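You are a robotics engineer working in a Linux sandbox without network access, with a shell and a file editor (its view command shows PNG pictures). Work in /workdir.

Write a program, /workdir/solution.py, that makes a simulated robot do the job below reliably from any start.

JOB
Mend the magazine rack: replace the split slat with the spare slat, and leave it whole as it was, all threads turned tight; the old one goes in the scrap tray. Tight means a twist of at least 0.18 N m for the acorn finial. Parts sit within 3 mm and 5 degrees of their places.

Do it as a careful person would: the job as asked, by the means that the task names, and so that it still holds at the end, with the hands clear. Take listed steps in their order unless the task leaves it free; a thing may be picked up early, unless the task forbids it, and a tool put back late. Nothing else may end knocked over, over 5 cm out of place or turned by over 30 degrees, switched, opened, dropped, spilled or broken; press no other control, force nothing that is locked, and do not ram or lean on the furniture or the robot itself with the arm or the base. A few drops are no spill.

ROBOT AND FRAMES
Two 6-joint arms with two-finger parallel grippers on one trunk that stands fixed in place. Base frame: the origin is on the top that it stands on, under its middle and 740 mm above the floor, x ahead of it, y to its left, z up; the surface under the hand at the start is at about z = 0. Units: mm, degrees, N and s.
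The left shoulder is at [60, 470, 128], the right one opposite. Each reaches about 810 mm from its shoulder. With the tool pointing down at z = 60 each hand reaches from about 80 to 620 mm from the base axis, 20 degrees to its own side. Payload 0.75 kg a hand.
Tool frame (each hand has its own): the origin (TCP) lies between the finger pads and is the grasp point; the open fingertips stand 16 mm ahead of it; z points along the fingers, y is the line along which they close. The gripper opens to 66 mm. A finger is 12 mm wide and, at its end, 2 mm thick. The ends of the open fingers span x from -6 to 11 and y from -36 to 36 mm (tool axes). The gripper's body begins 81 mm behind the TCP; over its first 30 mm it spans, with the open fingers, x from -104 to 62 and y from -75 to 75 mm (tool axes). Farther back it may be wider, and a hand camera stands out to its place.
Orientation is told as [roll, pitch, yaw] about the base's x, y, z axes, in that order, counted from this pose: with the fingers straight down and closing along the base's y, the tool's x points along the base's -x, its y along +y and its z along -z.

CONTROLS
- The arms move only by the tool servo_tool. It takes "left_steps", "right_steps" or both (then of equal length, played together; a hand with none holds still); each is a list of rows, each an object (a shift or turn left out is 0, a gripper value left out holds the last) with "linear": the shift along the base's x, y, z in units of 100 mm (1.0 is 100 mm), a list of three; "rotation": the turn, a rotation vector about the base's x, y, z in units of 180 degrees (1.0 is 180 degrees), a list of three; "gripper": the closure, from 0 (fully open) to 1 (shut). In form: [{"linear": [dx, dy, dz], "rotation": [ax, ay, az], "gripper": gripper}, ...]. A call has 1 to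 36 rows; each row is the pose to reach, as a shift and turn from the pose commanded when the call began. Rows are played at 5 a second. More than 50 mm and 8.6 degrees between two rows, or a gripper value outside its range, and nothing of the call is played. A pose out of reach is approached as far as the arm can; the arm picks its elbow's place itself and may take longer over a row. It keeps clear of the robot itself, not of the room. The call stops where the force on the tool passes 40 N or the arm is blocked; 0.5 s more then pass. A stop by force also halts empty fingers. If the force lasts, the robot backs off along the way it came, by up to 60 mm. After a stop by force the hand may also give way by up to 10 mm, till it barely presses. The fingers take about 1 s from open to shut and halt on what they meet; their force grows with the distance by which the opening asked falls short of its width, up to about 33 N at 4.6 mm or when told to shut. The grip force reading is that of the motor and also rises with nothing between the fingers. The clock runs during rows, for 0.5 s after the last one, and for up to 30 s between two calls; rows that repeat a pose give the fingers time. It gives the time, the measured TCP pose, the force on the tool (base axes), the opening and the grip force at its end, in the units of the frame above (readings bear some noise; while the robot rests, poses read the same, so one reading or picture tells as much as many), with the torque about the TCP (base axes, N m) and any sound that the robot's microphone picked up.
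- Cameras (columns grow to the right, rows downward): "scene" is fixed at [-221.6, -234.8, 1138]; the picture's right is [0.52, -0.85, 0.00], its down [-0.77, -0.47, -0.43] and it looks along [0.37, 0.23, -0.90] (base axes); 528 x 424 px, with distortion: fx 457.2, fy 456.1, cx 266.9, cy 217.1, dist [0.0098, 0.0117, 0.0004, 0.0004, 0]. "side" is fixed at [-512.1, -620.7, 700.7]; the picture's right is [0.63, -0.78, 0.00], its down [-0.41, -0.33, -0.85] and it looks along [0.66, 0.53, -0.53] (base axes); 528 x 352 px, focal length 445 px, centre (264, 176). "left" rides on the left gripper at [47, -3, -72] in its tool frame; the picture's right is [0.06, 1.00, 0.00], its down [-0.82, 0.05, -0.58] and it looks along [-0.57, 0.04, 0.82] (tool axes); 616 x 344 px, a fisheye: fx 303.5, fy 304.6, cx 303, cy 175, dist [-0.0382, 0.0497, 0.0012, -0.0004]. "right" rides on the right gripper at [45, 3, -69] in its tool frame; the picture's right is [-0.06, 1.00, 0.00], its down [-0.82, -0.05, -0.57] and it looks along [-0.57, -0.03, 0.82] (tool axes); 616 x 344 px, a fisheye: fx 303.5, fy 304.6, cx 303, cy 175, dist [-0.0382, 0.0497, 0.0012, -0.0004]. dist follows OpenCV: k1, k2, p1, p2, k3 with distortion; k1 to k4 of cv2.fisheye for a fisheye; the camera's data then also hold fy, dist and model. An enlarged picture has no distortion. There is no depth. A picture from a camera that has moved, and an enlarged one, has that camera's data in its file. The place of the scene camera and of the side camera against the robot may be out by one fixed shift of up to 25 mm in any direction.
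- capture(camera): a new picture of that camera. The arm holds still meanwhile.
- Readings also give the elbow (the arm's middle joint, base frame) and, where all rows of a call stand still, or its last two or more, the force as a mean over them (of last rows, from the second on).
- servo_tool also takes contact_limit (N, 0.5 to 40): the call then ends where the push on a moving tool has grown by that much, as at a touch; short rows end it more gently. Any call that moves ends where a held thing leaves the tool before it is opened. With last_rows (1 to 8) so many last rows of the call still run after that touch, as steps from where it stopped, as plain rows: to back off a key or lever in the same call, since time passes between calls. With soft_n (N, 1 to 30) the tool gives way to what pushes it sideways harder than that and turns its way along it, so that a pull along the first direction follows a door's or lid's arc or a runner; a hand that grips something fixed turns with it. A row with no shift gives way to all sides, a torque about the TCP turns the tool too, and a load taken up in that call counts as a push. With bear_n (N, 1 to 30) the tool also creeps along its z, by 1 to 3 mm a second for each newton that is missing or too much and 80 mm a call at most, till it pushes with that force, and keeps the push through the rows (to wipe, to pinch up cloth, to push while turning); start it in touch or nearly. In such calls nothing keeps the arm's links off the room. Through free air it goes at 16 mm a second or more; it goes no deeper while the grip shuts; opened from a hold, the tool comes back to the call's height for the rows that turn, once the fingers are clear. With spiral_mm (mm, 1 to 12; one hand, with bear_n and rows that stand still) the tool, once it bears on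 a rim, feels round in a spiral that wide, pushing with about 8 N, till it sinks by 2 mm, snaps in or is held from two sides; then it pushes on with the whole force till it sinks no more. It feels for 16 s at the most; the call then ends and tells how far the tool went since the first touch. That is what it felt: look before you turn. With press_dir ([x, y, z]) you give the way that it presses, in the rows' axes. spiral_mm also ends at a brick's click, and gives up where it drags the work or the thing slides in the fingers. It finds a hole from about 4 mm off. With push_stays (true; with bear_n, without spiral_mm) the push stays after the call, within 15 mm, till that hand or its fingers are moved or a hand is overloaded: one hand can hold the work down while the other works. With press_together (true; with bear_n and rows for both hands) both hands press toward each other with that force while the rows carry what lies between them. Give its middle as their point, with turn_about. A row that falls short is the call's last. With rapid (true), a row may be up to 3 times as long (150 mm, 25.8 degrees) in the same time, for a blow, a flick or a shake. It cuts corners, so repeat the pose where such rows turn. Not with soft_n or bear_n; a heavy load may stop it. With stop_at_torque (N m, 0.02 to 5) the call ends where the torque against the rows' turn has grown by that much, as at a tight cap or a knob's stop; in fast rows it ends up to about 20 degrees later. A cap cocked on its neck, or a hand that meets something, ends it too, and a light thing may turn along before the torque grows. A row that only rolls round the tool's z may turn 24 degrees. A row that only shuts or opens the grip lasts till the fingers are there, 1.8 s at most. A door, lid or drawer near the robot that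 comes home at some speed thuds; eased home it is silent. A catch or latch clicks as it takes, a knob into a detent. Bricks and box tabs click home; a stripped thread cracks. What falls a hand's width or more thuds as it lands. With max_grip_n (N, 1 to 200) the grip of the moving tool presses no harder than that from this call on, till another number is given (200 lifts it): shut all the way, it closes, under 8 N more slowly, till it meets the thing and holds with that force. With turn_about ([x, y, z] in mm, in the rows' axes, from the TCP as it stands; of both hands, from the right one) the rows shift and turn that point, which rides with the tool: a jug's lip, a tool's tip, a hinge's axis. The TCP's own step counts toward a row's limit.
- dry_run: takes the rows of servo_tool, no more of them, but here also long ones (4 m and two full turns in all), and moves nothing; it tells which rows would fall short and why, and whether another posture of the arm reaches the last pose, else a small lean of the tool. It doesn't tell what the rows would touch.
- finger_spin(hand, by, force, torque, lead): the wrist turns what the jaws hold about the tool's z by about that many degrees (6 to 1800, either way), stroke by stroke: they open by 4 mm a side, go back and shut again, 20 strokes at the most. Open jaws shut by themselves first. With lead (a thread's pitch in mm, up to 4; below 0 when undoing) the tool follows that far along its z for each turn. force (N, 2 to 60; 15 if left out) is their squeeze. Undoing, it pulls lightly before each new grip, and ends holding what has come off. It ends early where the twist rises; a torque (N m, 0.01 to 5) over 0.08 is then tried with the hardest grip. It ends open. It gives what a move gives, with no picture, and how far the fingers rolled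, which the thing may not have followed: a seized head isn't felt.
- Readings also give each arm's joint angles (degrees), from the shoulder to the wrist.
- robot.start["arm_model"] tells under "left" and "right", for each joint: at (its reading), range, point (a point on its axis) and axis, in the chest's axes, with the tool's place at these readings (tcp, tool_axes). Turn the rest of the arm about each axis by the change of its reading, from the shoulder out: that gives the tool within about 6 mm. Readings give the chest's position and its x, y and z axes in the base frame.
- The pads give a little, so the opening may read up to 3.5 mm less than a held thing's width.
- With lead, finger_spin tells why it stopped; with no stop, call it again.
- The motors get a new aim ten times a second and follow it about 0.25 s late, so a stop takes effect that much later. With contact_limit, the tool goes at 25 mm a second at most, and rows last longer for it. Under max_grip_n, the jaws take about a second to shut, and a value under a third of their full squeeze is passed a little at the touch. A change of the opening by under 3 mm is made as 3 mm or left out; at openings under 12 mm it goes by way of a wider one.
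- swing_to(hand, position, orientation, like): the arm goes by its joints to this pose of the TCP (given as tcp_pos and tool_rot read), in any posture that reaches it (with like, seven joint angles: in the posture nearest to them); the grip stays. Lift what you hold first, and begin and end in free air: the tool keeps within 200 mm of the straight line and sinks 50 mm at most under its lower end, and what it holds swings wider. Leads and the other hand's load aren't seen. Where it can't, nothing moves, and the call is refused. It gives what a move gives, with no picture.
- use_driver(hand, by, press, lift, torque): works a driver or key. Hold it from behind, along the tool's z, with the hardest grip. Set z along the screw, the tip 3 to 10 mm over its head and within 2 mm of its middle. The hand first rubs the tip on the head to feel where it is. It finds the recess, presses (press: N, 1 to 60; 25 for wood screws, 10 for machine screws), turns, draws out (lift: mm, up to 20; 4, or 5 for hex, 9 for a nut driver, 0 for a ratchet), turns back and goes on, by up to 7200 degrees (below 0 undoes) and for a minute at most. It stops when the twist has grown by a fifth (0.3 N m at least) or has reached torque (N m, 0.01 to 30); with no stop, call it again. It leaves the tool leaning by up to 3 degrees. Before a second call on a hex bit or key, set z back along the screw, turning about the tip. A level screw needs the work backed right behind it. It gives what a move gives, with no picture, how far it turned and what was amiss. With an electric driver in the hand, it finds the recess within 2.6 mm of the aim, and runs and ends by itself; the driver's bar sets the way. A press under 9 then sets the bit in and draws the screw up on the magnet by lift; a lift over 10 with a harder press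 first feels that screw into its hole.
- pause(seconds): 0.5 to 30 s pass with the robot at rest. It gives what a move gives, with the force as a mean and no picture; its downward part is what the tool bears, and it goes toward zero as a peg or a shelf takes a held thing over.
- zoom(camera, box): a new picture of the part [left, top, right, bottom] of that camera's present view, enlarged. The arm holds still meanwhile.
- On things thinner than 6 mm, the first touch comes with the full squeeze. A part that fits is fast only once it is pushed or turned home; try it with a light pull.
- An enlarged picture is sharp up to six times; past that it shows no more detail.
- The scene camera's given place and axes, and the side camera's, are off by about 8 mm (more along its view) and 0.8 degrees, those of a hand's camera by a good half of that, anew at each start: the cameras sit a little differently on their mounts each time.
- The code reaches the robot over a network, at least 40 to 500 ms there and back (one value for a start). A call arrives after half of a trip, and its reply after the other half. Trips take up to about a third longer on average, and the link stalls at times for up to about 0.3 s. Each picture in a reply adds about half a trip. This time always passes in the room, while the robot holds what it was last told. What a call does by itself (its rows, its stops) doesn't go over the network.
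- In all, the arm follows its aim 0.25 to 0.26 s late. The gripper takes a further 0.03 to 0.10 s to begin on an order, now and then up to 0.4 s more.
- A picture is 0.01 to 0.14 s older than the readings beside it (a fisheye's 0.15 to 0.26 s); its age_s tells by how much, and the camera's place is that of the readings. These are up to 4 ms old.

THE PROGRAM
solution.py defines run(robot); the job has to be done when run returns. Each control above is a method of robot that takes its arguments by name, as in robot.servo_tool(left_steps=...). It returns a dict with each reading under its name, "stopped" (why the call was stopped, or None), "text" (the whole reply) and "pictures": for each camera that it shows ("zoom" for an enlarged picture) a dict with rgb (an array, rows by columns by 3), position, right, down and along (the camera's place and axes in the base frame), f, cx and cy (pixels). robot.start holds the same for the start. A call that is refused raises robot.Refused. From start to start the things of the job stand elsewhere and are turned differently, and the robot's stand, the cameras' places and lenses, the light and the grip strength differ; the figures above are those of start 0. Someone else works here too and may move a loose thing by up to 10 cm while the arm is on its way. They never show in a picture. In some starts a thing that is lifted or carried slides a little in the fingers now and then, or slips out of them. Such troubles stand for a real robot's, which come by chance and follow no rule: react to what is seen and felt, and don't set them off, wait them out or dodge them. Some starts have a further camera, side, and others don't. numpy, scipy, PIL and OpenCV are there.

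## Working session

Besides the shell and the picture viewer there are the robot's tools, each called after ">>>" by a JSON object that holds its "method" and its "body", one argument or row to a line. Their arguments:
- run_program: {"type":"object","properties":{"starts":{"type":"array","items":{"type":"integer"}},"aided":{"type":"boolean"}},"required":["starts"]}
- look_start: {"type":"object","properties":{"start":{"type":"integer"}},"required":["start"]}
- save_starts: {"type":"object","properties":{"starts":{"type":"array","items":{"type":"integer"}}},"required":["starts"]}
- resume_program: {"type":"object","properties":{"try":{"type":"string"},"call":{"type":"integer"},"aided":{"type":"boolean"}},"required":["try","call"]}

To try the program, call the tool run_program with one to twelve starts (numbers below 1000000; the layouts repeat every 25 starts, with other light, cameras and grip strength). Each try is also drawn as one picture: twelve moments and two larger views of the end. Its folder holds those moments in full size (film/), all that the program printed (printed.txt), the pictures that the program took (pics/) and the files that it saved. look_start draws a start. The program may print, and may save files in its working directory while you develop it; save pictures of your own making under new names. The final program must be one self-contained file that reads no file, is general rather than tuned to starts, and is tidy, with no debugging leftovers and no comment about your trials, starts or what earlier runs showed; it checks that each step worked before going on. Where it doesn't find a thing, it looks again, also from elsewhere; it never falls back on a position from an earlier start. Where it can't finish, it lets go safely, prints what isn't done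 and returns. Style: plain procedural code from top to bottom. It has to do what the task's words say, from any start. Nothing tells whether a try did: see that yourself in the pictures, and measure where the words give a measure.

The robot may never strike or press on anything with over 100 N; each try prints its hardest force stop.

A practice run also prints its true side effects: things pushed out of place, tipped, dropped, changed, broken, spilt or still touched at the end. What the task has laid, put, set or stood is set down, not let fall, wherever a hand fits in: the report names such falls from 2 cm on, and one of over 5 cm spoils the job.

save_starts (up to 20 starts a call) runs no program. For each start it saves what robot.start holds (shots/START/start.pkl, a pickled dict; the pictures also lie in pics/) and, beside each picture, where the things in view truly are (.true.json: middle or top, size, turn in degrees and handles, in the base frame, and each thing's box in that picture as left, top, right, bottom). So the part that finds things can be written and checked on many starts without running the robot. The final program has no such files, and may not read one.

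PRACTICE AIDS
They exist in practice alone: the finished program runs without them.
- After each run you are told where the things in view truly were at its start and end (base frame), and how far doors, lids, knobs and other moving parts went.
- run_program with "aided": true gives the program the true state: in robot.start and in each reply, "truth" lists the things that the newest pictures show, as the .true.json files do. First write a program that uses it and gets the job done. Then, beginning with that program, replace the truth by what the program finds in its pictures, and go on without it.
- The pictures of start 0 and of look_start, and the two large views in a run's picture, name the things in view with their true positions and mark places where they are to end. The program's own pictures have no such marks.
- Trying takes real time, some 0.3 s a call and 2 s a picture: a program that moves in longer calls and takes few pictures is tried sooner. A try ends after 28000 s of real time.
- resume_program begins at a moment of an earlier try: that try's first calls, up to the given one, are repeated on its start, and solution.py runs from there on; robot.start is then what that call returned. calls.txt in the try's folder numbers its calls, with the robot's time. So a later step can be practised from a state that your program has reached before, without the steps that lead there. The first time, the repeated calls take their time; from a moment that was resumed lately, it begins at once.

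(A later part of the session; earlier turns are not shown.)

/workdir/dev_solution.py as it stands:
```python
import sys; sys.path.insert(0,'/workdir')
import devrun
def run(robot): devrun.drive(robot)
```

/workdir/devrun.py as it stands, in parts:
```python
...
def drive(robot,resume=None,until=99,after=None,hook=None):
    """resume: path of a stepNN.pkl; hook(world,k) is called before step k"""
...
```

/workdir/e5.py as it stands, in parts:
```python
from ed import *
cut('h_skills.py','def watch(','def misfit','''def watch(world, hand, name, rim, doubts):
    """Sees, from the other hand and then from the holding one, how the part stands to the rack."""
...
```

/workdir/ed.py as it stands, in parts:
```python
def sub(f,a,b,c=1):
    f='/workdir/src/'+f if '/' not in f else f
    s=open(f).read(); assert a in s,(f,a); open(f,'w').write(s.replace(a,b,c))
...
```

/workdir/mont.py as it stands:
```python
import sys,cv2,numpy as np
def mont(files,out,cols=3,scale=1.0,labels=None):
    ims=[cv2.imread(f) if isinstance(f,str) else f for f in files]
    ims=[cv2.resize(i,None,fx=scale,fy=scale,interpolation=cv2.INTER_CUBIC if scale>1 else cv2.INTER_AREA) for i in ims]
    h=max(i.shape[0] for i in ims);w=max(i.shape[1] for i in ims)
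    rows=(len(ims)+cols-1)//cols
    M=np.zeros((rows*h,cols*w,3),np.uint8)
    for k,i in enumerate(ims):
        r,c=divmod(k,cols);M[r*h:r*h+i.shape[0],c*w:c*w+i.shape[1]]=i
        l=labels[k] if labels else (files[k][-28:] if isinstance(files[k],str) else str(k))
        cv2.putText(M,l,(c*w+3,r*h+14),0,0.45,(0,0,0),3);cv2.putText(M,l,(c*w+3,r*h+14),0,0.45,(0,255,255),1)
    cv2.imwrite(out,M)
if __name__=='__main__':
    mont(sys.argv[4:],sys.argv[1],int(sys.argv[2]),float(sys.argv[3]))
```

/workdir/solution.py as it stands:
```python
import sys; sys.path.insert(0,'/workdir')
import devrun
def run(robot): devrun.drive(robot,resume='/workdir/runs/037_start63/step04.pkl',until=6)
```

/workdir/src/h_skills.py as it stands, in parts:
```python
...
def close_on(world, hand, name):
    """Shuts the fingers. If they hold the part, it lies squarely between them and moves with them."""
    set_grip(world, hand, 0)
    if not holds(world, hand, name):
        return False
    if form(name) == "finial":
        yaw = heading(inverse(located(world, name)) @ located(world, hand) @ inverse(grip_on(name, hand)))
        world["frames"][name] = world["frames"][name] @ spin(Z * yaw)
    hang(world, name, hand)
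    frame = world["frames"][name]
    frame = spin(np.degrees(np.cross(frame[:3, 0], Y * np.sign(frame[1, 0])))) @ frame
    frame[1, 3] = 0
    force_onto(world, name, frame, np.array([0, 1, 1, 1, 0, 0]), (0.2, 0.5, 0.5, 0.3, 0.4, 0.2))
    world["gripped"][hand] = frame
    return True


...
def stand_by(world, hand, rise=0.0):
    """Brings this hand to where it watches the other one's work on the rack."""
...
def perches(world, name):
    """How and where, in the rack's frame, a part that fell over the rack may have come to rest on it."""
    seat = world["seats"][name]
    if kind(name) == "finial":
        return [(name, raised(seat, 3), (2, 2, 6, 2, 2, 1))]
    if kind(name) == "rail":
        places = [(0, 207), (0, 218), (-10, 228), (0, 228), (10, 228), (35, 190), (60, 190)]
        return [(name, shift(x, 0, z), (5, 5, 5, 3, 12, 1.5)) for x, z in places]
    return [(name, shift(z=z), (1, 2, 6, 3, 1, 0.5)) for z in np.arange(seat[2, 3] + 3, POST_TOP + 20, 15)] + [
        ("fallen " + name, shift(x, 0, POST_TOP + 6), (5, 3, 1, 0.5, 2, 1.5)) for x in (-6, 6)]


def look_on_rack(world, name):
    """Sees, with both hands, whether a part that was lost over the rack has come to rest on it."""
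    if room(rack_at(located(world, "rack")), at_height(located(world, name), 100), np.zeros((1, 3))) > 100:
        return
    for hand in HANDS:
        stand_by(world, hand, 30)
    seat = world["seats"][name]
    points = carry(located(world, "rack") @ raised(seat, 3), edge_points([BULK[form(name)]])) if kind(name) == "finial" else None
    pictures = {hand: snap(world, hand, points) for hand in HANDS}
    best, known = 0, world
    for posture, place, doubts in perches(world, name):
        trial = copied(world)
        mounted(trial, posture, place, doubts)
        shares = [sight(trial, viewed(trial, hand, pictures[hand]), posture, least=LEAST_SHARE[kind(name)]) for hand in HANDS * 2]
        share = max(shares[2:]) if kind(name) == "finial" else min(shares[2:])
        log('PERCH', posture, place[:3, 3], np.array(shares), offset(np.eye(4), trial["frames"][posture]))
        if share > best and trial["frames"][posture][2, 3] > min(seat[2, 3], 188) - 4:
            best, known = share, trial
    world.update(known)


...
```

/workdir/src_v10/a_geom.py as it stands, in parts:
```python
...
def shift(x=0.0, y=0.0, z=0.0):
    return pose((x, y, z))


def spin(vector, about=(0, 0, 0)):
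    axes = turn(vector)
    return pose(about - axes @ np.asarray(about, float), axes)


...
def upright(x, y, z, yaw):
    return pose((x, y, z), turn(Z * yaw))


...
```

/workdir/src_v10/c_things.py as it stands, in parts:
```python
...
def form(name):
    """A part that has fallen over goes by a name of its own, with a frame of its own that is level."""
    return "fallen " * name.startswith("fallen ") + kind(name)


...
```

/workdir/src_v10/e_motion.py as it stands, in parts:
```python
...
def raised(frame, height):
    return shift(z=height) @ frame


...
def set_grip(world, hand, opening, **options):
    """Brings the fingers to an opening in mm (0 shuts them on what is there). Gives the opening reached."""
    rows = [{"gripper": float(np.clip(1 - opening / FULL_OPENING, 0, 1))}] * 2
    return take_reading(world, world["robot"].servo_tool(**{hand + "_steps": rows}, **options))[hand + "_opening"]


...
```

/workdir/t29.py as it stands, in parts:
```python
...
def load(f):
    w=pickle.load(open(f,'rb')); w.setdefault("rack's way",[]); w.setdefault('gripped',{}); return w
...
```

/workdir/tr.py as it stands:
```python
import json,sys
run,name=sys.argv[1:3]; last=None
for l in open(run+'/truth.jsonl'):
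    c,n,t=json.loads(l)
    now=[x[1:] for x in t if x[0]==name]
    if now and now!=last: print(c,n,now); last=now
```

View /workdir/v/m.png

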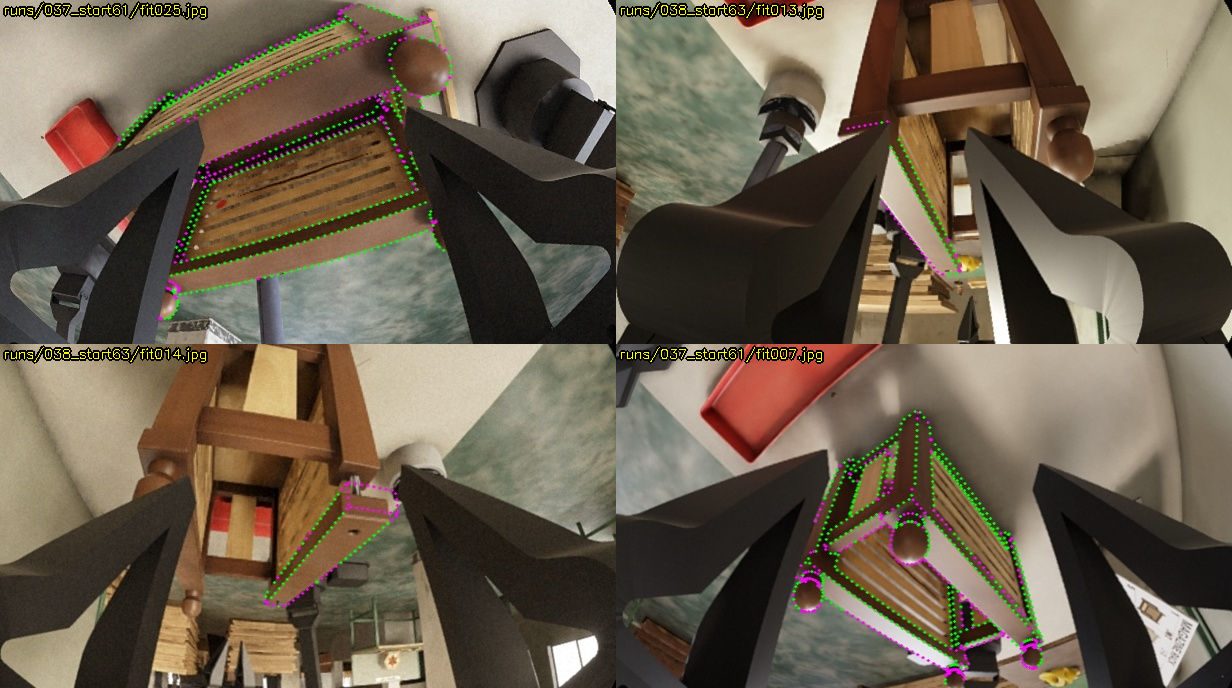

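```bash
cd /workdir; cat > /tmp/e.py <<'E'
from ed import *
sub('h_skills.py','''        places = [(0, 207), (0, 218), (-10, 228), (0, 228), (10, 228), (35, 190), (60, 190)]
        return [(name, shift(x, 0, z), (5, 5, 5, 3, 12, 1.5)) for x, z in places]
''','''        places = [(0, 206, 0), (0, 218, -5), (0, 218, 5), (-6, 229, 0), (6, 229, 0), (35, 190, 0), (60, 190, 0)]
        return [(name, shift(x, 0, z) @ spin(X * slope), (5, 5, 4, 2, 12, 1.5)) for x, z, slope in places]
''')
sub('h_skills.py','''    for hand in HANDS:
        stand_by(world, hand, 30)
''','''    for hand in HANDS:
        set_grip(world, hand, FULL_OPENING)
        stand_by(world, hand, 30)
''')
E
python3 /tmp/e.py; cat > test_drop.py <<'E'
import sys; sys.path.insert(0,'/workdir')
import devrun, numpy as np
G=devrun.G
def run(robot):
    drops={'top rail':[(4,-3,-10),(0,0,-12)],'number 6 slat':[(0,0,-20),(3,0,-30)],'number 5 slat':[(0,2,-20)],'number 4 slat':[(-3,0,-28)]}
    f=G['take_bar']
    def take_bar(w,hand,name):
        r=f(w,hand,name)
        if r and drops.get(name):
            d=drops[name].pop(0); G['log']('DROP',name,d)
            T=G['pose'](d)@G['located'](w,hand)
            G['reach'](w,hand,T); G['open_for'](w,hand,name); G['move'](w,hand,G['raised'](T,20))
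        return r
    G['take_bar']=take_bar
    devrun.drive(robot,resume='/workdir/runs/037_start64/step04.pkl',until=8)
E
cp test_drop.py solution.py; python3 -c "
import pickle;print(pickle.load(open('/workdir/runs/037_start64/step04.pkl','rb'))['_call'])"
```

```text
210
```

>>> {"method": "resume_program", "body": {
  "try": "037_start64",
  "call": 210,
  "aided": true
}}

```text
start 64: the program ran to its end; ended at 1404 s after 456 calls; force stops 0; side effects: wr frame was pushed out of place; picture: runs/039_start64/film.png
truly, at the start (base frame, mm): ash slat middle [78.0, -50.0, 56.0], turned -90.0 degrees; ash slat middle [78.0, -50.0, 81.0], turned -90.0 degrees; spare slat middle [110.0, -304.0, 12.0], turned 13.0 degrees; ash slat middle [78.0, -50.0, 131.0], turned -90.0 degrees; ash slat middle [78.0, -50.0, 156.0], turned -90.0 degrees; ash slat middle [78.0, -50.0, 181.0], turned -90.0 degrees; top rail middle [78.0, -50.0, 204.0], turned -90.0 degrees; acorn finial middle [78.0, 86.0, 231.0], turned -90.0 degrees; acorn finial middle [78.0, -186.0, 231.0], turned -90.0 degrees; split slat middle [78.0, -50.0, 106.0], turned -90.0 degrees; scrap top [130.0, 260.0, 4.0], turned -90.0 degrees; leaflet middle [450.0, -406.0, 133.0], turned -100.0 degrees; magazine rack middle [141.0, -50.0, 125.0], turned -90.0 degrees; carpenter pencil middle [539.0, 457.0, 4.0], turned -84.0 degrees; scrap tray middle [130.0, 260.0, 18.0], turned -90.0 degrees
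truly, at the end (base frame, mm): ash slat middle [196.0, -14.0, 56.0], turned -88.0 degrees; ash slat middle [196.0, -14.0, 81.0], turned -88.0 degrees; spare slat middle [110.0, -304.0, 12.0], turned 13.0 degrees; ash slat middle [196.0, -15.0, 131.0], turned -88.0 degrees; ash slat middle [196.0, -15.0, 156.0], turned -88.0 degrees; ash slat middle [191.0, -15.0, 201.0], turned -88.0 degrees; top rail middle [493.0, 271.0, 8.0], turned -89.0 degrees; acorn finial middle [403.0, 261.0, 19.0], turned 148.0 degrees; acorn finial middle [308.0, -298.0, 19.0], turned 102.0 degrees; split slat middle [196.0, -14.0, 106.0], turned -88.0 degrees; scrap top [130.0, 260.0, 4.0], turned -90.0 degrees; leaflet middle [450.0, -406.0, 133.0], turned -100.0 degrees; scrap tray middle [130.0, 260.0, 18.0], turned -90.0 degrees; carpenter pencil middle [539.0, 457.0, 4.0], turned -84.0 degrees
Trying to take off the top rail: the top rail slipped out of the fingers
Trying to take off the top rail: the top rail slipped out of the fingers
Trying to take off the number 6 slat: the number 6 slat slipped out of the fingers
Trying to take off the number 6 slat: the number 6 slat was not found
Trying to take off the number 6 slat: the number 6 slat was not found
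Trying to take off the number 6 slat: the number 6 slat was not found
Trying to take off the number 6 slat: the number 6 slat was not found
Trying to take off the number 6 slat: the number 6 slat was not found
Trying to take off the number 6 slat: the number 6 slat was not found
Trying to take off the number 6 slat: the number 6 slat was not found
Not done: take off the number 6 slat; take off the number 5 slat; take off the number 4 slat; lay the split slat in the scrap tray; fit the spare slat; fit the number 4 slat; fit the number 5 slat; fit the number 6 slat; fit the top rail; fit the left finial; fit the right finial; slide the rack back
```

```bash
cd /workdir; grep -E "PERCH|DROP" runs/039_start64/log.txt | cut -c1-150 | head -24; python3 tr.py runs/039_start64 "top rail" | head -12; tail -1 runs/039_start64/truth.jsonl | tr ']' '\n' | grep -A1 "201"; n=$(grep -B4 "PERCH fallen" runs/039_start64/log.txt | head -4 | awk '{print $2}' | tr '\n' ' '); echo $n; set -- $n; python3 mont.py v/m.png 2 1 runs/039_start64/fit$3.jpg runs/039_start64/fit$4.jpg
```

```text
DROP top rail (4, -3, -10)
PERCH top rail [  0.   0. 206.] [0. 0. 0. 0.] [  0.   0. 206.   0.   0.   0.]
PERCH top rail [  0.   0. 218.] [0. 0. 0. 0.] [  0.   0. 218.  -5.   0.   0.]
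PERCH top rail [  0.   0. 218.] [0. 0. 0. 0.] [  0.   0. 218.   5.   0.   0.]
PERCH top rail [ -6.   0. 229.] [0. 0. 0. 0.] [ -6.   0. 229.   0.   0.   0.]
PERCH top rail [  6.   0. 229.] [0. 0. 0. 0.] [  6.   0. 229.   0.   0.   0.]
PERCH top rail [ 35.   0. 190.] [0.36 0.44 0.36 0.44] [ 33.43  -0.55 189.6    0.05  -1.31  -0.92]
PERCH top rail [ 60.   0. 190.] [0.47 0.   0.48 0.  ] [ 64.45  -0.26 189.57  -0.99   1.1   -0.63]
DROP top rail (0, 0, -12)
PERCH top rail [  0.   0. 206.] [0. 0. 0. 0.] [  0.   0. 206.   0.   0.   0.]
PERCH top rail [  0.   0. 218.] [0. 0. 0. 0.] [  0.   0. 218.  -5.   0.   0.]
PERCH top rail [  0.   0. 218.] [0. 0. 0. 0.] [  0.   0. 218.   5.   0.   0.]
PERCH top rail [ -6.   0. 229.] [0. 0. 0. 0.] [ -6.   0. 229.   0.   0.   0.]
PERCH top rail [  6.   0. 229.] [0. 0. 0. 0.] [  6.   0. 229.   0.   0.   0.]
PERCH top rail [ 35.   0. 190.] [0.41 0.4  0.42 0.39] [ 33.2   -0.41 189.45   0.05  -1.38   0.61]
PERCH top rail [ 60.   0. 190.] [0.53 0.   0.55 0.  ] [ 65.21   1.01 194.65   1.62   2.57   0.12]
DROP number 6 slat (0, 0, -20)
PERCH number 6 slat [  0.     0.   183.68] [0. 0. 0. 0.] [  0.     0.   183.68   0.     0.     0.  ]
PERCH number 6 slat [  0.     0.   198.68] [0. 0. 0. 0.] [  0.     0.   198.68   0.     0.     0.  ]
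PERCH number 6 slat [  0.     0.   213.68] [0. 0. 0. 0.] [  0.     0.   213.68   0.     0.     0.  ]
PERCH fallen number 6 slat [ -6.   0. 202.] [0. 0. 0. 0.] [ -6.   0. 202.   0.   0.   0.]
PERCH fallen number 6 slat [  6.   0. 202.] [0. 0. 0. 0.] [  6.   0. 202.   0.   0.   0.]
PERCH number 6 slat [  0.     0.   183.68] [0. 0. 0. 0.] [  0.     0.   183.68   0.     0.     0.  ]
PERCH number 6 slat [  0.     0.   198.68] [0. 0. 0. 0.] [  0.     0.   198.68   0.     0.     0.  ]
211 0 [[[195.0, -13.0, 204.0], -88.0, 0]]
218 2 [[[195.0, -12.0, 204.0], -88.0, 0]]
219 2 [[[196.0, -11.0, 241.0], -88.0, 1]]
220 2 [[[195.0, -12.0, 241.0], -88.0, 1]]
221 3 [[[198.0, -15.0, 230.0], -88.0, 0]]
222 3 [[[199.0, -14.0, 230.0], -88.0, 0]]
223 3 [[[200.0, -13.0, 231.0], -88.0, 0]]
224 3 [[[229.0, -11.0, 190.0], -89.0, 180]]
249 40 [[[227.0, -12.0, 190.0], -89.0, 180]]
250 40 [[[228.0, -11.0, 240.0], -90.0, 180]]
252 41 [[[228.0, -11.0, 223.0], -89.0, 179]]
253 41 [[[228.0, -12.0, 225.0], -90.0, 179]]
, ["ash slat", [191.0, -15.0, 201.0
, -88.0, 58
100 101 102 103
```

View /workdir/v/m.png

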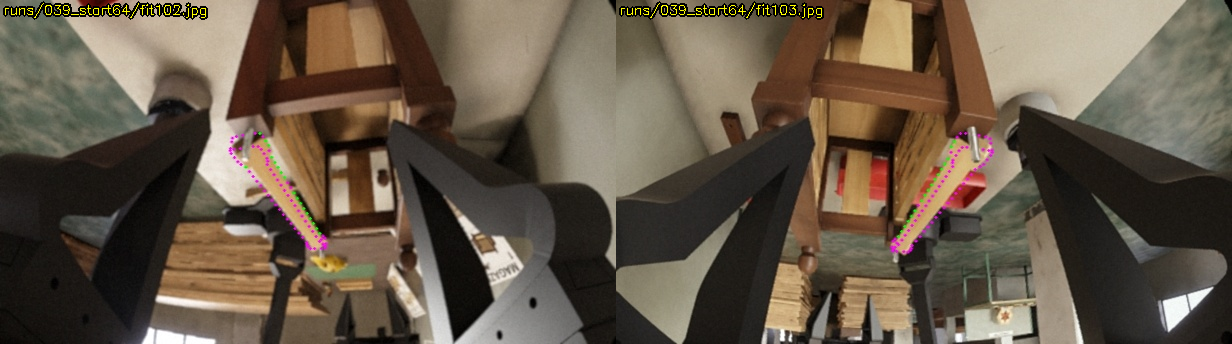

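```bash
cd /workdir; cat > /tmp/e.py <<'E'
from ed import *
sub('h_skills.py','''    return [(name, shift(z=z), (1, 2, 6, 3, 1, 0.5)) for z in np.arange(seat[2, 3] + 3, POST_TOP + 20, 15)] + [
        ("fallen " + name, shift(x, 0, POST_TOP + 6), (5, 3, 1, 0.5, 2, 1.5)) for x in (-6, 6)]
''','''    return [*[(name, shift(z=z), (1, 2, 6, 3, 1, 0.5)) for z in np.arange(seat[2, 3] + 3, POST_TOP + 20, 15)],
            *[(name, shift(x, 0, POST_TOP + 5) @ spin(Y * 10 * x), (2, 2, 2, 1, 8, 0.5)) for x in (-5, 5)],
            *[("fallen " + name, shift(x, 0, POST_TOP + 6), (5, 3, 1, 0.5, 2, 1.5)) for x in (-6, 6)]]
''')
sub('h_skills.py','''    frame = world["frames"][name]
    grip = raised(upright(''','''    if form(name) == "slat":  # One that leans in the mouth of its grooves is pushed upright by the fingers.
        world["frames"][name] = shift(0, *world["frames"][name][1:3, 3])
    frame = world["frames"][name]
    grip = raised(upright(''')
E
python3 /tmp/e.py; sed -i "s/'top rail':\[(4,-3,-10),(0,0,-12)\]/'top rail':[(0,0,-8)]/" test_drop.py; cp test_drop.py solution.py
```

```text
(no output)
```

>>> {"method": "resume_program", "body": {
  "try": "037_start64",
  "call": 210,
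  "aided": true
}}

```text
start 64: the program ran to its end; ended at 1432 s after 468 calls; force stops 0; side effects: wr frame was pushed out of place; picture: runs/040_start64/film.png
truly, at the start (base frame, mm): ash slat middle [78.0, -50.0, 56.0], turned -90.0 degrees; ash slat middle [78.0, -50.0, 81.0], turned -90.0 degrees; spare slat middle [110.0, -304.0, 12.0], turned 13.0 degrees; ash slat middle [78.0, -50.0, 131.0], turned -90.0 degrees; ash slat middle [78.0, -50.0, 156.0], turned -90.0 degrees; ash slat middle [78.0, -50.0, 181.0], turned -90.0 degrees; top rail middle [78.0, -50.0, 204.0], turned -90.0 degrees; acorn finial middle [78.0, 86.0, 231.0], turned -90.0 degrees; acorn finial middle [78.0, -186.0, 231.0], turned -90.0 degrees; split slat middle [78.0, -50.0, 106.0], turned -90.0 degrees; scrap top [130.0, 260.0, 4.0], turned -90.0 degrees; leaflet middle [450.0, -406.0, 133.0], turned -100.0 degrees; magazine rack middle [141.0, -50.0, 125.0], turned -90.0 degrees; carpenter pencil middle [539.0, 457.0, 4.0], turned -84.0 degrees; scrap tray middle [130.0, 260.0, 18.0], turned -90.0 degrees
truly, at the end (base frame, mm): ash slat middle [195.0, -12.0, 56.0], turned -88.0 degrees; ash slat middle [195.0, -12.0, 81.0], turned -89.0 degrees; spare slat middle [110.0, -304.0, 12.0], turned 13.0 degrees; ash slat middle [195.0, -12.0, 131.0], turned -88.0 degrees; ash slat middle [202.0, -9.0, 183.0], turned -92.0 degrees; ash slat middle [361.0, 491.0, 12.0], turned 1.0 degrees; top rail middle [493.0, 275.0, 8.0], turned -89.0 degrees; acorn finial middle [403.0, 261.0, 19.0], turned 148.0 degrees; acorn finial middle [308.0, -298.0, 19.0], turned 102.0 degrees; split slat middle [195.0, -12.0, 106.0], turned -89.0 degrees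; scrap top [130.0, 260.0, 4.0], turned -90.0 degrees; magazine rack middle [258.0, -11.0, 125.0], turned -89.0 degrees; leaflet middle [450.0, -406.0, 133.0], turned -100.0 degrees; scrap tray middle [130.0, 260.0, 18.0], turned -90.0 degrees
Trying to take off the top rail: the top rail slipped out of the fingers
Trying to take off the number 6 slat: the number 6 slat slipped out of the fingers
Trying to take off the number 6 slat: the number 6 slat slipped out of the fingers
Trying to take off the number 5 slat: the number 5 slat slipped out of the fingers
Trying to take off the number 5 slat: the number 5 slat was not found
Trying to take off the number 5 slat: the number 5 slat was not found
Trying to take off the number 5 slat: the number 5 slat was not found
Trying to take off the number 5 slat: the number 5 slat was not found
Trying to take off the number 5 slat: the number 5 slat was not found
Trying to take off the number 5 slat: the number 5 slat was not found
Trying to take off the number 5 slat: the number 5 slat was not found
until 8 call 678
```

```bash
cd /workdir; cp dev_solution.py solution.py; rm -rf src_v11; cp -r src src_v11
```

```text
(no output)
```

>>> {"method": "run_program", "body": {
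  "starts": [61,62,63,66,73,74,75,76,77,78,79,85],
  "aided": true
}}

```text
start 61: the program ran to its end; ended at 1427 s after 796 calls; force stops 0; side effects: none; picture: runs/041_start61/film.png
truly, at the start (base frame, mm): ash slat middle [128.0, -100.0, 56.0], turned -90.0 degrees; ash slat middle [128.0, -100.0, 81.0], turned -90.0 degrees; spare slat middle [104.0, -324.0, 12.0], turned 180.0 degrees; ash slat middle [128.0, -100.0, 131.0], turned -90.0 degrees; ash slat middle [128.0, -100.0, 156.0], turned -90.0 degrees; ash slat middle [128.0, -100.0, 181.0], turned -90.0 degrees; top rail middle [128.0, -100.0, 204.0], turned -90.0 degrees; acorn finial middle [128.0, 36.0, 231.0], turned -90.0 degrees; acorn finial middle [128.0, -236.0, 231.0], turned -90.0 degrees; split slat middle [128.0, -100.0, 106.0], turned -90.0 degrees; scrap top [180.0, 210.0, 4.0], turned -90.0 degrees; magazine rack middle [191.0, -100.0, 125.0], turned -90.0 degrees; leaflet middle [424.0, -514.0, 133.0], turned -93.0 degrees; scrap tray middle [180.0, 210.0, 18.0], turned -90.0 degrees; carpenter pencil middle [589.0, 407.0, 4.0], turned -84.0 degrees
truly, at the end (base frame, mm): ash slat middle [127.0, -102.0, 56.0], turned -90.0 degrees; ash slat middle [127.0, -102.0, 81.0], turned -90.0 degrees; spare slat middle [127.0, -102.0, 106.0], turned 90.0 degrees; ash slat middle [127.0, -103.0, 131.0], turned -90.0 degrees; ash slat middle [127.0, -103.0, 156.0], turned -90.0 degrees; ash slat middle [127.0, -103.0, 181.0], turned -90.0 degrees; top rail middle [127.0, -103.0, 204.0], turned -90.0 degrees; acorn finial middle [127.0, 34.0, 231.0], turned 136.0 degrees; acorn finial middle [128.0, -238.0, 231.0], turned 30.0 degrees; split slat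 middle [180.0, 221.0, 16.0], turned 180.0 degrees; scrap top [180.0, 210.0, 4.0], turned -90.0 degrees; leaflet middle [424.0, -514.0, 133.0], turned -93.0 degrees; magazine rack middle [190.0, -102.0, 125.0], turned -90.0 degrees; scrap tray middle [180.0, 210.0, 18.0], turned -90.0 degrees
The rack is mended.

start 62: the program ran to its end; ended at 1274 s after 785 calls; force stops 0; side effects: none; picture: runs/041_start62/film.png
truly, at the start (base frame, mm): ash slat middle [78.0, -100.0, 56.0], turned -90.0 degrees; ash slat middle [78.0, -100.0, 81.0], turned -90.0 degrees; spare slat middle [78.0, -330.0, 12.0], turned -10.0 degrees; ash slat middle [78.0, -100.0, 131.0], turned -90.0 degrees; ash slat middle [78.0, -100.0, 156.0], turned -90.0 degrees; ash slat middle [78.0, -100.0, 181.0], turned -90.0 degrees; top rail middle [78.0, -100.0, 204.0], turned -90.0 degrees; acorn finial middle [78.0, 36.0, 231.0], turned -90.0 degrees; acorn finial middle [78.0, -236.0, 231.0], turned -90.0 degrees; split slat middle [78.0, -100.0, 106.0], turned -90.0 degrees; scrap top [130.0, 210.0, 4.0], turned -90.0 degrees; leaflet middle [414.0, -437.0, 133.0], turned -96.0 degrees; carpenter pencil middle [539.0, 407.0, 4.0], turned -84.0 degrees
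truly, at the end (base frame, mm): ash slat middle [79.0, -100.0, 56.0], turned -90.0 degrees; ash slat middle [79.0, -100.0, 81.0], turned -90.0 degrees; spare slat middle [79.0, -100.0, 106.0], turned -90.0 degrees; ash slat middle [79.0, -101.0, 131.0], turned -90.0 degrees; ash slat middle [79.0, -100.0, 156.0], turned -90.0 degrees; ash slat middle [79.0, -100.0, 181.0], turned -90.0 degrees; top rail middle [79.0, -101.0, 204.0], turned -90.0 degrees; acorn finial middle [79.0, 36.0, 231.0], turned 160.0 degrees; acorn finial middle [78.0, -236.0, 231.0], turned 39.0 degrees; split slat middle [127.0, 221.0, 16.0], turned 179.0 degrees; scrap top [130.0, 210.0, 4.0], turned -90.0 degrees; leaflet middle [414.0, -437.0, 133.0], turned -96.0 degrees; magazine rack middle [142.0, -101.0, 125.0], turned -90.0 degrees; scrap tray middle [130.0, 210.0, 18.0], turned -90.0 degrees; carpenter pencil middle [539.0, 407.0, 4.0], turned -84.0 degrees
The rack is mended.

start 63: the program ran to its end; ended at 1199 s after 749 calls; force stops 0; side effects: none; picture: runs/041_start63/film.png
truly, at the start (base frame, mm): ash slat middle [128.0, -100.0, 56.0], turned -90.0 degrees; ash slat middle [128.0, -100.0, 81.0], turned -90.0 degrees; spare slat middle [126.0, -319.0, 12.0], turned 175.0 degrees; ash slat middle [128.0, -100.0, 131.0], turned -90.0 degrees; ash slat middle [128.0, -100.0, 156.0], turned -90.0 degrees; ash slat middle [128.0, -100.0, 181.0], turned -90.0 degrees; top rail middle [128.0, -100.0, 204.0], turned -90.0 degrees; acorn finial middle [128.0, 36.0, 231.0], turned -90.0 degrees; acorn finial middle [128.0, -236.0, 231.0], turned -90.0 degrees; split slat middle [128.0, -100.0, 106.0], turned -90.0 degrees; scrap top [180.0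, 210.0, 4.0], turned -90.0 degrees; magazine rack middle [191.0, -100.0, 125.0], turned -90.0 degrees; leaflet middle [523.0, -506.0, 133.0], turned -93.0 degrees
truly, at the end (base frame, mm): ash slat middle [127.0, -99.0, 56.0], turned -90.0 degrees; ash slat middle [127.0, -99.0, 81.0], turned -90.0 degrees; spare slat middle [128.0, -99.0, 106.0], turned 90.0 degrees; ash slat middle [128.0, -100.0, 131.0], turned -90.0 degrees; ash slat middle [128.0, -100.0, 156.0], turned -90.0 degrees; ash slat middle [128.0, -100.0, 181.0], turned -90.0 degrees; top rail middle [128.0, -100.0, 204.0], turned -90.0 degrees; acorn finial middle [127.0, 37.0, 231.0], turned 146.0 degrees; acorn finial middle [127.0, -235.0, 231.0], turned 78.0 degrees; split slat middle [177.0, 222.0, 16.0], turned -180.0 degrees; scrap top [180.0, 210.0, 4.0], turned -90.0 degrees; leaflet middle [523.0, -506.0, 133.0], turned -93.0 degrees; scrap tray middle [180.0, 210.0, 18.0], turned -90.0 degrees; magazine rack middle [190.0, -99.0, 125.0], turned -90.0 degrees
The rack is mended.

start 66: the program ran to its end; ended at 906 s after 527 calls; force stops 0; side effects: wr frame was pushed out of place; picture: runs/041_start66/film.png
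truly, at the start (base frame, mm): ash slat middle [78.0, -50.0, 56.0], turned -90.0 degrees; ash slat middle [78.0, -50.0, 81.0], turned -90.0 degrees; spare slat middle [52.0, -336.0, 12.0], turned 11.0 degrees; ash slat middle [78.0, -50.0, 131.0], turned -90.0 degrees; ash slat middle [78.0, -50.0, 156.0], turned -90.0 degrees; ash slat middle [78.0, -50.0, 181.0], turned -90.0 degrees; top rail middle [78.0, -50.0, 204.0], turned -90.0 degrees; acorn finial middle [78.0, 86.0, 231.0], turned -90.0 degrees; acorn finial middle [78.0, -186.0, 231.0], turned -90.0 degrees; split slat middle [78.0, -50.0, 106.0], turned -90.0 degrees; scrap top [130.0, 260.0, 4.0], turned -90.0 degrees; leaflet middle [348.0, -441.0, 133.0], turned -92.0 degrees; magazine rack middle [141.0, -50.0, 125.0], turned -90.0 degrees; carpenter pencil middle [539.0, 457.0, 4.0], turned -84.0 degrees; scrap tray middle [130.0, 260.0, 18.0], turned -90.0 degrees
truly, at the end (base frame, mm): ash slat middle [198.0, -33.0, 56.0], turned -86.0 degrees; ash slat middle [198.0, -33.0, 81.0], turned -86.0 degrees; spare slat middle [137.0, -289.0, 12.0], turned 135.0 degrees; ash slat middle [330.0, 447.0, 12.0], turned 0.0 degrees; ash slat middle [321.0, 406.0, 12.0], turned 0.0 degrees; ash slat middle [358.0, 488.0, 12.0], turned 0.0 degrees; top rail middle [488.0, 267.0, 8.0], turned -90.0 degrees; acorn finial middle [397.0, 258.0, 19.0], turned 152.0 degrees; acorn finial middle [191.0, -257.0, 19.0], turned -79.0 degrees; split slat middle [128.0, 260.0, 16.0], turned -180.0 degrees; scrap top [130.0, 260.0, 4.0], turned -90.0 degrees; leaflet middle [348.0, -441.0, 133.0], turned -92.0 degrees; scrap tray middle [130.0, 260.0, 18.0], turned -90.0 degrees; carpenter pencil middle [539.0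, 457.0, 4.0], turned -84.0 degrees; magazine rack middle [261.0, -28.0, 125.0], turned -86.0 degrees
Trying to fit the spare slat: the spare slat cannot be made out over the rack
Trying to fit the spare slat: the spare slat cannot be made out over the rack
Trying to fit the spare slat: the right arm could not move on: out of reach
Trying to fit the spare slat: the right arm could not move on: out of reach
Trying to fit the spare slat: the right arm could not move on: out of reach
Trying to fit the spare slat: the right arm could not move on: out of reach
Trying to fit the spare slat: the right arm could not move on: out of reach
Trying to fit the spare slat: the right arm could not move on: out of reach
Not done: fit the spare slat; fit the number 4 slat; fit the number 5 slat; fit the number 6 slat; fit the top rail; fit the left finial; fit the right finial; slide the rack back

start 73: the program ran to its end; ended at 1306 s after 828 calls; force stops 0; side effects: none; picture: runs/041_start73/film.png
truly, at the start (base frame, mm): ash slat middle [128.0, -100.0, 56.0], turned -90.0 degrees; ash slat middle [128.0, -100.0, 81.0], turned -90.0 degrees; spare slat middle [101.0, -308.0, 12.0], turned 14.0 degrees; ash slat middle [128.0, -100.0, 131.0], turned -90.0 degrees; ash slat middle [128.0, -100.0, 156.0], turned -90.0 degrees; ash slat middle [128.0, -100.0, 181.0], turned -90.0 degrees; top rail middle [128.0, -100.0, 204.0], turned -90.0 degrees; acorn finial middle [128.0, 36.0, 231.0], turned -90.0 degrees; acorn finial middle [128.0, -236.0, 231.0], turned -90.0 degrees; split slat middle [128.0, -100.0, 106.0], turned -90.0 degrees; scrap top [180.0, 210.0, 4.0], turned -90.0 degrees; leaflet middle [470.0, -448.0, 133.0], turned -91.0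 degrees
truly, at the end (base frame, mm): ash slat middle [127.0, -102.0, 56.0], turned -90.0 degrees; ash slat middle [127.0, -102.0, 81.0], turned -90.0 degrees; spare slat middle [127.0, -102.0, 106.0], turned -90.0 degrees; ash slat middle [127.0, -103.0, 131.0], turned -90.0 degrees; ash slat middle [127.0, -103.0, 156.0], turned -90.0 degrees; ash slat middle [127.0, -103.0, 181.0], turned -90.0 degrees; top rail middle [128.0, -103.0, 204.0], turned -90.0 degrees; acorn finial middle [127.0, 34.0, 231.0], turned 152.0 degrees; acorn finial middle [127.0, -238.0, 231.0], turned 49.0 degrees; split slat middle [180.0, 221.0, 16.0], turned 180.0 degrees; scrap top [180.0, 210.0, 4.0], turned -90.0 degrees; leaflet middle [470.0, -448.0, 133.0], turned -91.0 degrees; magazine rack middle [190.0, -102.0, 125.0], turned -90.0 degrees; scrap tray middle [180.0, 210.0, 18.0], turned -90.0 degrees
Trying to take off the top rail: the top rail slipped out of the fingers
The rack is mended.

start 74: the program ran to its end; ended at 1467 s after 860 calls; force stops 0; side effects: none; picture: runs/041_start74/film.png
truly, at the start (base frame, mm): ash slat middle [128.0, -50.0, 56.0], turned -90.0 degrees; ash slat middle [128.0, -50.0, 81.0], turned -90.0 degrees; spare slat middle [157.0, -314.0, 12.0], turned 179.0 degrees; ash slat middle [128.0, -50.0, 131.0], turned -90.0 degrees; ash slat middle [128.0, -50.0, 156.0], turned -90.0 degrees; ash slat middle [128.0, -50.0, 181.0], turned -90.0 degrees; top rail middle [128.0, -50.0, 204.0], turned -90.0 degrees; acorn finial middle [128.0, 86.0, 231.0], turned -90.0 degrees; acorn finial middle [128.0, -186.0, 231.0], turned -90.0 degrees; split slat middle [128.0, -50.0, 106.0], turned -90.0 degrees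; scrap top [180.0, 260.0, 4.0], turned -90.0 degrees; magazine rack middle [191.0, -50.0, 125.0], turned -90.0 degrees; leaflet middle [507.0, -438.0, 133.0], turned -89.0 degrees; scrap tray middle [180.0, 260.0, 18.0], turned -90.0 degrees
truly, at the end (base frame, mm): ash slat middle [128.0, -48.0, 56.0], turned -91.0 degrees; ash slat middle [128.0, -48.0, 81.0], turned -91.0 degrees; spare slat middle [129.0, -47.0, 106.0], turned 89.0 degrees; ash slat middle [129.0, -48.0, 131.0], turned -91.0 degrees; ash slat middle [129.0, -48.0, 156.0], turned -91.0 degrees; ash slat middle [129.0, -48.0, 181.0], turned -91.0 degrees; top rail middle [129.0, -48.0, 204.0], turned -91.0 degrees; acorn finial middle [130.0, 88.0, 231.0], turned 142.0 degrees; acorn finial middle [127.0, -184.0, 231.0], turned 34.0 degrees; split slat middle [181.0, 259.0, 16.0], turned 180.0 degrees; scrap top [180.0, 260.0, 4.0], turned -90.0 degrees; leaflet middle [507.0, -438.0, 133.0], turned -89.0 degrees; scrap tray middle [180.0, 260.0, 18.0], turned -90.0 degrees; magazine rack middle [191.0, -48.0, 125.0], turned -91.0 degrees
Trying to take off the top rail: the top rail slipped out of the fingers
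The rack is mended.

start 75: the program ran to its end; ended at 1235 s after 789 calls; force stops 0; side effects: none; picture: runs/041_start75/film.png
truly, at the start (base frame, mm): ash slat middle [78.0, -50.0, 56.0], turned -90.0 degrees; ash slat middle [78.0, -50.0, 81.0], turned -90.0 degrees; spare slat middle [106.0, -298.0, 12.0], turned -3.0 degrees; ash slat middle [78.0, -50.0, 131.0], turned -90.0 degrees; ash slat middle [78.0, -50.0, 156.0], turned -90.0 degrees; ash slat middle [78.0, -50.0, 181.0], turned -90.0 degrees; top rail middle [78.0, -50.0, 204.0], turned -90.0 degrees; acorn finial middle [78.0, 86.0, 231.0], turned -90.0 degrees; acorn finial middle [78.0, -186.0, 231.0], turned -90.0 degrees; split slat middle [78.0, -50.0, 106.0], turned -90.0 degrees; scrap top [130.0, 260.0, 4.0], turned -90.0 degrees; leaflet middle [432.0, -390.0, 133.0], turned -105.0 degrees; magazine rack middle [141.0, -50.0, 125.0], turned -90.0 degrees; carpenter pencil middle [539.0, 457.0, 4.0], turned -84.0 degrees; scrap tray middle [130.0, 260.0, 18.0], turned -90.0 degrees
truly, at the end (base frame, mm): ash slat middle [77.0, -51.0, 56.0], turned -90.0 degrees; ash slat middle [77.0, -51.0, 81.0], turned -90.0 degrees; spare slat middle [77.0, -50.0, 106.0], turned -90.0 degrees; ash slat middle [77.0, -51.0, 131.0], turned -90.0 degrees; ash slat middle [78.0, -51.0, 156.0], turned -90.0 degrees; ash slat middle [78.0, -51.0, 181.0], turned -90.0 degrees; top rail middle [78.0, -51.0, 204.0], turned -90.0 degrees; acorn finial middle [78.0, 85.0, 231.0], turned 161.0 degrees; acorn finial middle [77.0, -187.0, 231.0], turned -55.0 degrees; split slat middle [127.0, 261.0, 16.0], turned 179.0 degrees; scrap top [130.0, 260.0, 4.0], turned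 -90.0 degrees; leaflet middle [432.0, -390.0, 133.0], turned -105.0 degrees; scrap tray middle [130.0, 260.0, 18.0], turned -90.0 degrees; magazine rack middle [140.0, -51.0, 125.0], turned -90.0 degrees; carpenter pencil middle [539.0, 457.0, 4.0], turned -84.0 degrees
The rack is mended.

start 76: the program ran to its end; ended at 1391 s after 871 calls; force stops 0; side effects: none; picture: runs/041_start76/film.png
truly, at the start (base frame, mm): ash slat middle [78.0, -50.0, 56.0], turned -90.0 degrees; ash slat middle [78.0, -50.0, 81.0], turned -90.0 degrees; spare slat middle [122.0, -318.0, 12.0], turned -22.0 degrees; ash slat middle [78.0, -50.0, 131.0], turned -90.0 degrees; ash slat middle [78.0, -50.0, 156.0], turned -90.0 degrees; ash slat middle [78.0, -50.0, 181.0], turned -90.0 degrees; top rail middle [78.0, -50.0, 204.0], turned -90.0 degrees; acorn finial middle [78.0, 86.0, 231.0], turned -90.0 degrees; acorn finial middle [78.0, -186.0, 231.0], turned -90.0 degrees; split slat middle [78.0, -50.0, 106.0], turned -90.0 degrees; scrap top [130.0, 260.0, 4.0], turned -90.0 degrees; leaflet middle [445.0, -363.0, 133.0], turned -84.0 degrees; carpenter pencil middle [539.0, 457.0, 4.0], turned -84.0 degrees; magazine rack middle [141.0, -50.0, 125.0], turned -90.0 degrees; scrap tray middle [130.0, 260.0, 18.0], turned -90.0 degrees
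truly, at the end (base frame, mm): ash slat middle [78.0, -50.0, 56.0], turned -90.0 degrees; ash slat middle [78.0, -50.0, 81.0], turned -90.0 degrees; spare slat middle [78.0, -49.0, 106.0], turned -90.0 degrees; ash slat middle [78.0, -50.0, 131.0], turned -90.0 degrees; ash slat middle [78.0, -50.0, 156.0], turned -90.0 degrees; ash slat middle [78.0, -50.0, 181.0], turned -90.0 degrees; top rail middle [78.0, -50.0, 204.0], turned -90.0 degrees; acorn finial middle [78.0, 86.0, 231.0], turned 167.0 degrees; acorn finial middle [77.0, -186.0, 231.0], turned 36.0 degrees; split slat middle [128.0, 262.0, 16.0], turned -180.0 degrees; scrap top [130.0, 260.0, 4.0], turned -90.0 degrees; leaflet middle [445.0, -363.0, 133.0], turned -84.0 degrees; scrap tray middle [130.0, 260.0, 18.0], turned -90.0 degrees; magazine rack middle [141.0, -50.0, 125.0], turned -90.0 degrees; carpenter pencil middle [539.0, 457.0, 4.0], turned -84.0 degrees
Trying to look the job over: the left camera does not make out the rack
Trying to slide the rack into reach: the right arm could not move on: out of reach
The rack is mended.

start 77: the program ran to its end; ended at 1220 s after 756 calls; force stops 0; side effects: none; picture: runs/041_start77/film.png
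truly, at the start (base frame, mm): ash slat middle [78.0, -50.0, 56.0], turned -90.0 degrees; ash slat middle [78.0, -50.0, 81.0], turned -90.0 degrees; spare slat middle [140.0, -295.0, 12.0], turned 5.0 degrees; ash slat middle [78.0, -50.0, 131.0], turned -90.0 degrees; ash slat middle [78.0, -50.0, 156.0], turned -90.0 degrees; ash slat middle [78.0, -50.0, 181.0], turned -90.0 degrees; top rail middle [78.0, -50.0, 204.0], turned -90.0 degrees; acorn finial middle [78.0, 86.0, 231.0], turned -90.0 degrees; acorn finial middle [78.0, -186.0, 231.0], turned -90.0 degrees; split slat middle [78.0, -50.0, 106.0], turned -90.0 degrees; scrap top [130.0, 260.0, 4.0], turned -90.0 degrees; leaflet middle [469.0, -336.0, 133.0], turned -91.0 degrees; carpenter pencil middle [539.0, 457.0, 4.0], turned -84.0 degrees; scrap tray middle [130.0, 260.0, 18.0], turned -90.0 degrees
truly, at the end (base frame, mm): ash slat middle [80.0, -49.0, 56.0], turned -90.0 degrees; ash slat middle [80.0, -49.0, 81.0], turned -90.0 degrees; spare slat middle [80.0, -48.0, 106.0], turned -91.0 degrees; ash slat middle [80.0, -49.0, 131.0], turned -91.0 degrees; ash slat middle [80.0, -49.0, 156.0], turned -91.0 degrees; ash slat middle [80.0, -49.0, 181.0], turned -91.0 degrees; top rail middle [80.0, -49.0, 204.0], turned -91.0 degrees; acorn finial middle [81.0, 87.0, 231.0], turned 155.0 degrees; acorn finial middle [79.0, -185.0, 231.0], turned -126.0 degrees; split slat middle [127.0, 260.0, 16.0], turned -180.0 degrees; scrap top [130.0, 260.0, 4.0], turned -90.0 degrees; leaflet middle [469.0, -336.0, 133.0], turned -91.0 degrees; scrap tray middle [130.0, 260.0, 18.0], turned -90.0 degrees; magazine rack middle [143.0, -49.0, 125.0], turned -91.0 degrees
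The rack is mended.

start 78: the program ran to its end; ended at 1439 s after 778 calls; force stops 0; side effects: none; picture: runs/041_start78/film.png
truly, at the start (base frame, mm): ash slat middle [78.0, -50.0, 56.0], turned -90.0 degrees; ash slat middle [78.0, -50.0, 81.0], turned -90.0 degrees; spare slat middle [122.0, -317.0, 12.0], turned -175.0 degrees; ash slat middle [78.0, -50.0, 131.0], turned -90.0 degrees; ash slat middle [78.0, -50.0, 156.0], turned -90.0 degrees; ash slat middle [78.0, -50.0, 181.0], turned -90.0 degrees; top rail middle [78.0, -50.0, 204.0], turned -90.0 degrees; acorn finial middle [78.0, 86.0, 231.0], turned -90.0 degrees; acorn finial middle [78.0, -186.0, 231.0], turned -90.0 degrees; split slat middle [78.0, -50.0, 106.0], turned -90.0 degrees; scrap top [130.0, 260.0, 4.0], turned -90.0 degrees; leaflet middle [458.0, -313.0, 133.0], turned -94.0 degrees; magazine rack middle [141.0, -50.0, 125.0], turned -90.0 degrees; carpenter pencil middle [539.0, 457.0, 4.0], turned -84.0 degrees; scrap tray middle [130.0, 260.0, 18.0], turned -90.0 degrees
truly, at the end (base frame, mm): ash slat middle [79.0, -51.0, 56.0], turned -91.0 degrees; ash slat middle [79.0, -51.0, 81.0], turned -91.0 degrees; spare slat middle [79.0, -50.0, 106.0], turned 89.0 degrees; ash slat middle [79.0, -51.0, 131.0], turned -91.0 degrees; ash slat middle [79.0, -51.0, 156.0], turned -91.0 degrees; ash slat middle [79.0, -50.0, 181.0], turned -91.0 degrees; top rail middle [79.0, -51.0, 204.0], turned -91.0 degrees; acorn finial middle [81.0, 85.0, 231.0], turned 162.0 degrees; acorn finial middle [77.0, -187.0, 231.0], turned -127.0 degrees; split slat middle [129.0, 258.0, 16.0], turned 180.0 degrees; scrap top [130.0, 260.0, 4.0], turned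 -90.0 degrees; leaflet middle [458.0, -313.0, 133.0], turned -94.0 degrees; scrap tray middle [130.0, 260.0, 18.0], turned -90.0 degrees; magazine rack middle [142.0, -52.0, 125.0], turned -91.0 degrees; carpenter pencil middle [539.0, 457.0, 4.0], turned -84.0 degrees
The rack is mended.

start 79: the program ran to its end; ended at 1413 s after 797 calls; force stops 0; side effects: none; picture: runs/041_start79/film.png
truly, at the start (base frame, mm): ash slat middle [78.0, -100.0, 56.0], turned -90.0 degrees; ash slat middle [78.0, -100.0, 81.0], turned -90.0 degrees; spare slat middle [75.0, -330.0, 12.0], turned -169.0 degrees; ash slat middle [78.0, -100.0, 131.0], turned -90.0 degrees; ash slat middle [78.0, -100.0, 156.0], turned -90.0 degrees; ash slat middle [78.0, -100.0, 181.0], turned -90.0 degrees; top rail middle [78.0, -100.0, 204.0], turned -90.0 degrees; acorn finial middle [78.0, 36.0, 231.0], turned -90.0 degrees; acorn finial middle [78.0, -236.0, 231.0], turned -90.0 degrees; split slat middle [78.0, -100.0, 106.0], turned -90.0 degrees; scrap top [130.0, 210.0, 4.0], turned -90.0 degrees; leaflet middle [475.0, -359.0, 133.0], turned -93.0 degrees; magazine rack middle [141.0, -100.0, 125.0], turned -90.0 degrees; carpenter pencil middle [539.0, 407.0, 4.0], turned -84.0 degrees
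truly, at the end (base frame, mm): ash slat middle [77.0, -100.0, 56.0], turned -91.0 degrees; ash slat middle [77.0, -100.0, 81.0], turned -91.0 degrees; spare slat middle [77.0, -99.0, 106.0], turned 89.0 degrees; ash slat middle [77.0, -100.0, 131.0], turned -91.0 degrees; ash slat middle [77.0, -100.0, 156.0], turned -91.0 degrees; ash slat middle [77.0, -99.0, 181.0], turned -91.0 degrees; top rail middle [77.0, -100.0, 204.0], turned -91.0 degrees; acorn finial middle [79.0, 36.0, 231.0], turned 159.0 degrees; acorn finial middle [76.0, -236.0, 231.0], turned 56.0 degrees; split slat middle [129.0, 222.0, 16.0], turned 180.0 degrees; scrap top [130.0, 210.0, 4.0], turned -90.0 degrees; leaflet middle [475.0, -359.0, 133.0], turned -93.0 degrees; scrap tray middle [130.0, 210.0, 18.0], turned -90.0 degrees; magazine rack middle [140.0, -100.0, 125.0], turned -91.0 degrees; carpenter pencil middle [539.0, 407.0, 4.0], turned -84.0 degrees
The rack is mended.

start 85: the program ran to its end; ended at 1426 s after 855 calls; force stops 0; side effects: none; picture: runs/041_start85/film.png
truly, at the start (base frame, mm): ash slat middle [128.0, -100.0, 56.0], turned -90.0 degrees; ash slat middle [128.0, -100.0, 81.0], turned -90.0 degrees; spare slat middle [116.0, -340.0, 12.0], turned -4.0 degrees; ash slat middle [128.0, -100.0, 131.0], turned -90.0 degrees; ash slat middle [128.0, -100.0, 156.0], turned -90.0 degrees; ash slat middle [128.0, -100.0, 181.0], turned -90.0 degrees; top rail middle [128.0, -100.0, 204.0], turned -90.0 degrees; acorn finial middle [128.0, 36.0, 231.0], turned -90.0 degrees; acorn finial middle [128.0, -236.0, 231.0], turned -90.0 degrees; split slat middle [128.0, -100.0, 106.0], turned -90.0 degrees; scrap top [180.0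, 210.0, 4.0], turned -90.0 degrees; leaflet middle [416.0, -369.0, 133.0], turned -96.0 degrees; magazine rack middle [191.0, -100.0, 125.0], turned -90.0 degrees
truly, at the end (base frame, mm): ash slat middle [126.0, -100.0, 56.0], turned -90.0 degrees; ash slat middle [126.0, -99.0, 81.0], turned -90.0 degrees; spare slat middle [127.0, -99.0, 106.0], turned 90.0 degrees; ash slat middle [127.0, -100.0, 131.0], turned -90.0 degrees; ash slat middle [127.0, -100.0, 156.0], turned -90.0 degrees; ash slat middle [127.0, -100.0, 181.0], turned -90.0 degrees; top rail middle [127.0, -100.0, 204.0], turned -90.0 degrees; acorn finial middle [127.0, 37.0, 231.0], turned 135.0 degrees; acorn finial middle [126.0, -235.0, 231.0], turned -142.0 degrees; split slat middle [177.0, 221.0, 16.0], turned 180.0 degrees; scrap top [180.0, 210.0, 4.0], turned -90.0 degrees; leaflet middle [416.0, -369.0, 133.0], turned -96.0 degrees; scrap tray middle [180.0, 210.0, 18.0], turned -90.0 degrees; magazine rack middle [189.0, -100.0, 125.0], turned -90.0 degrees
Trying to take off the number 6 slat: the number 6 slat slipped out of the fingers
The rack is mended.
```

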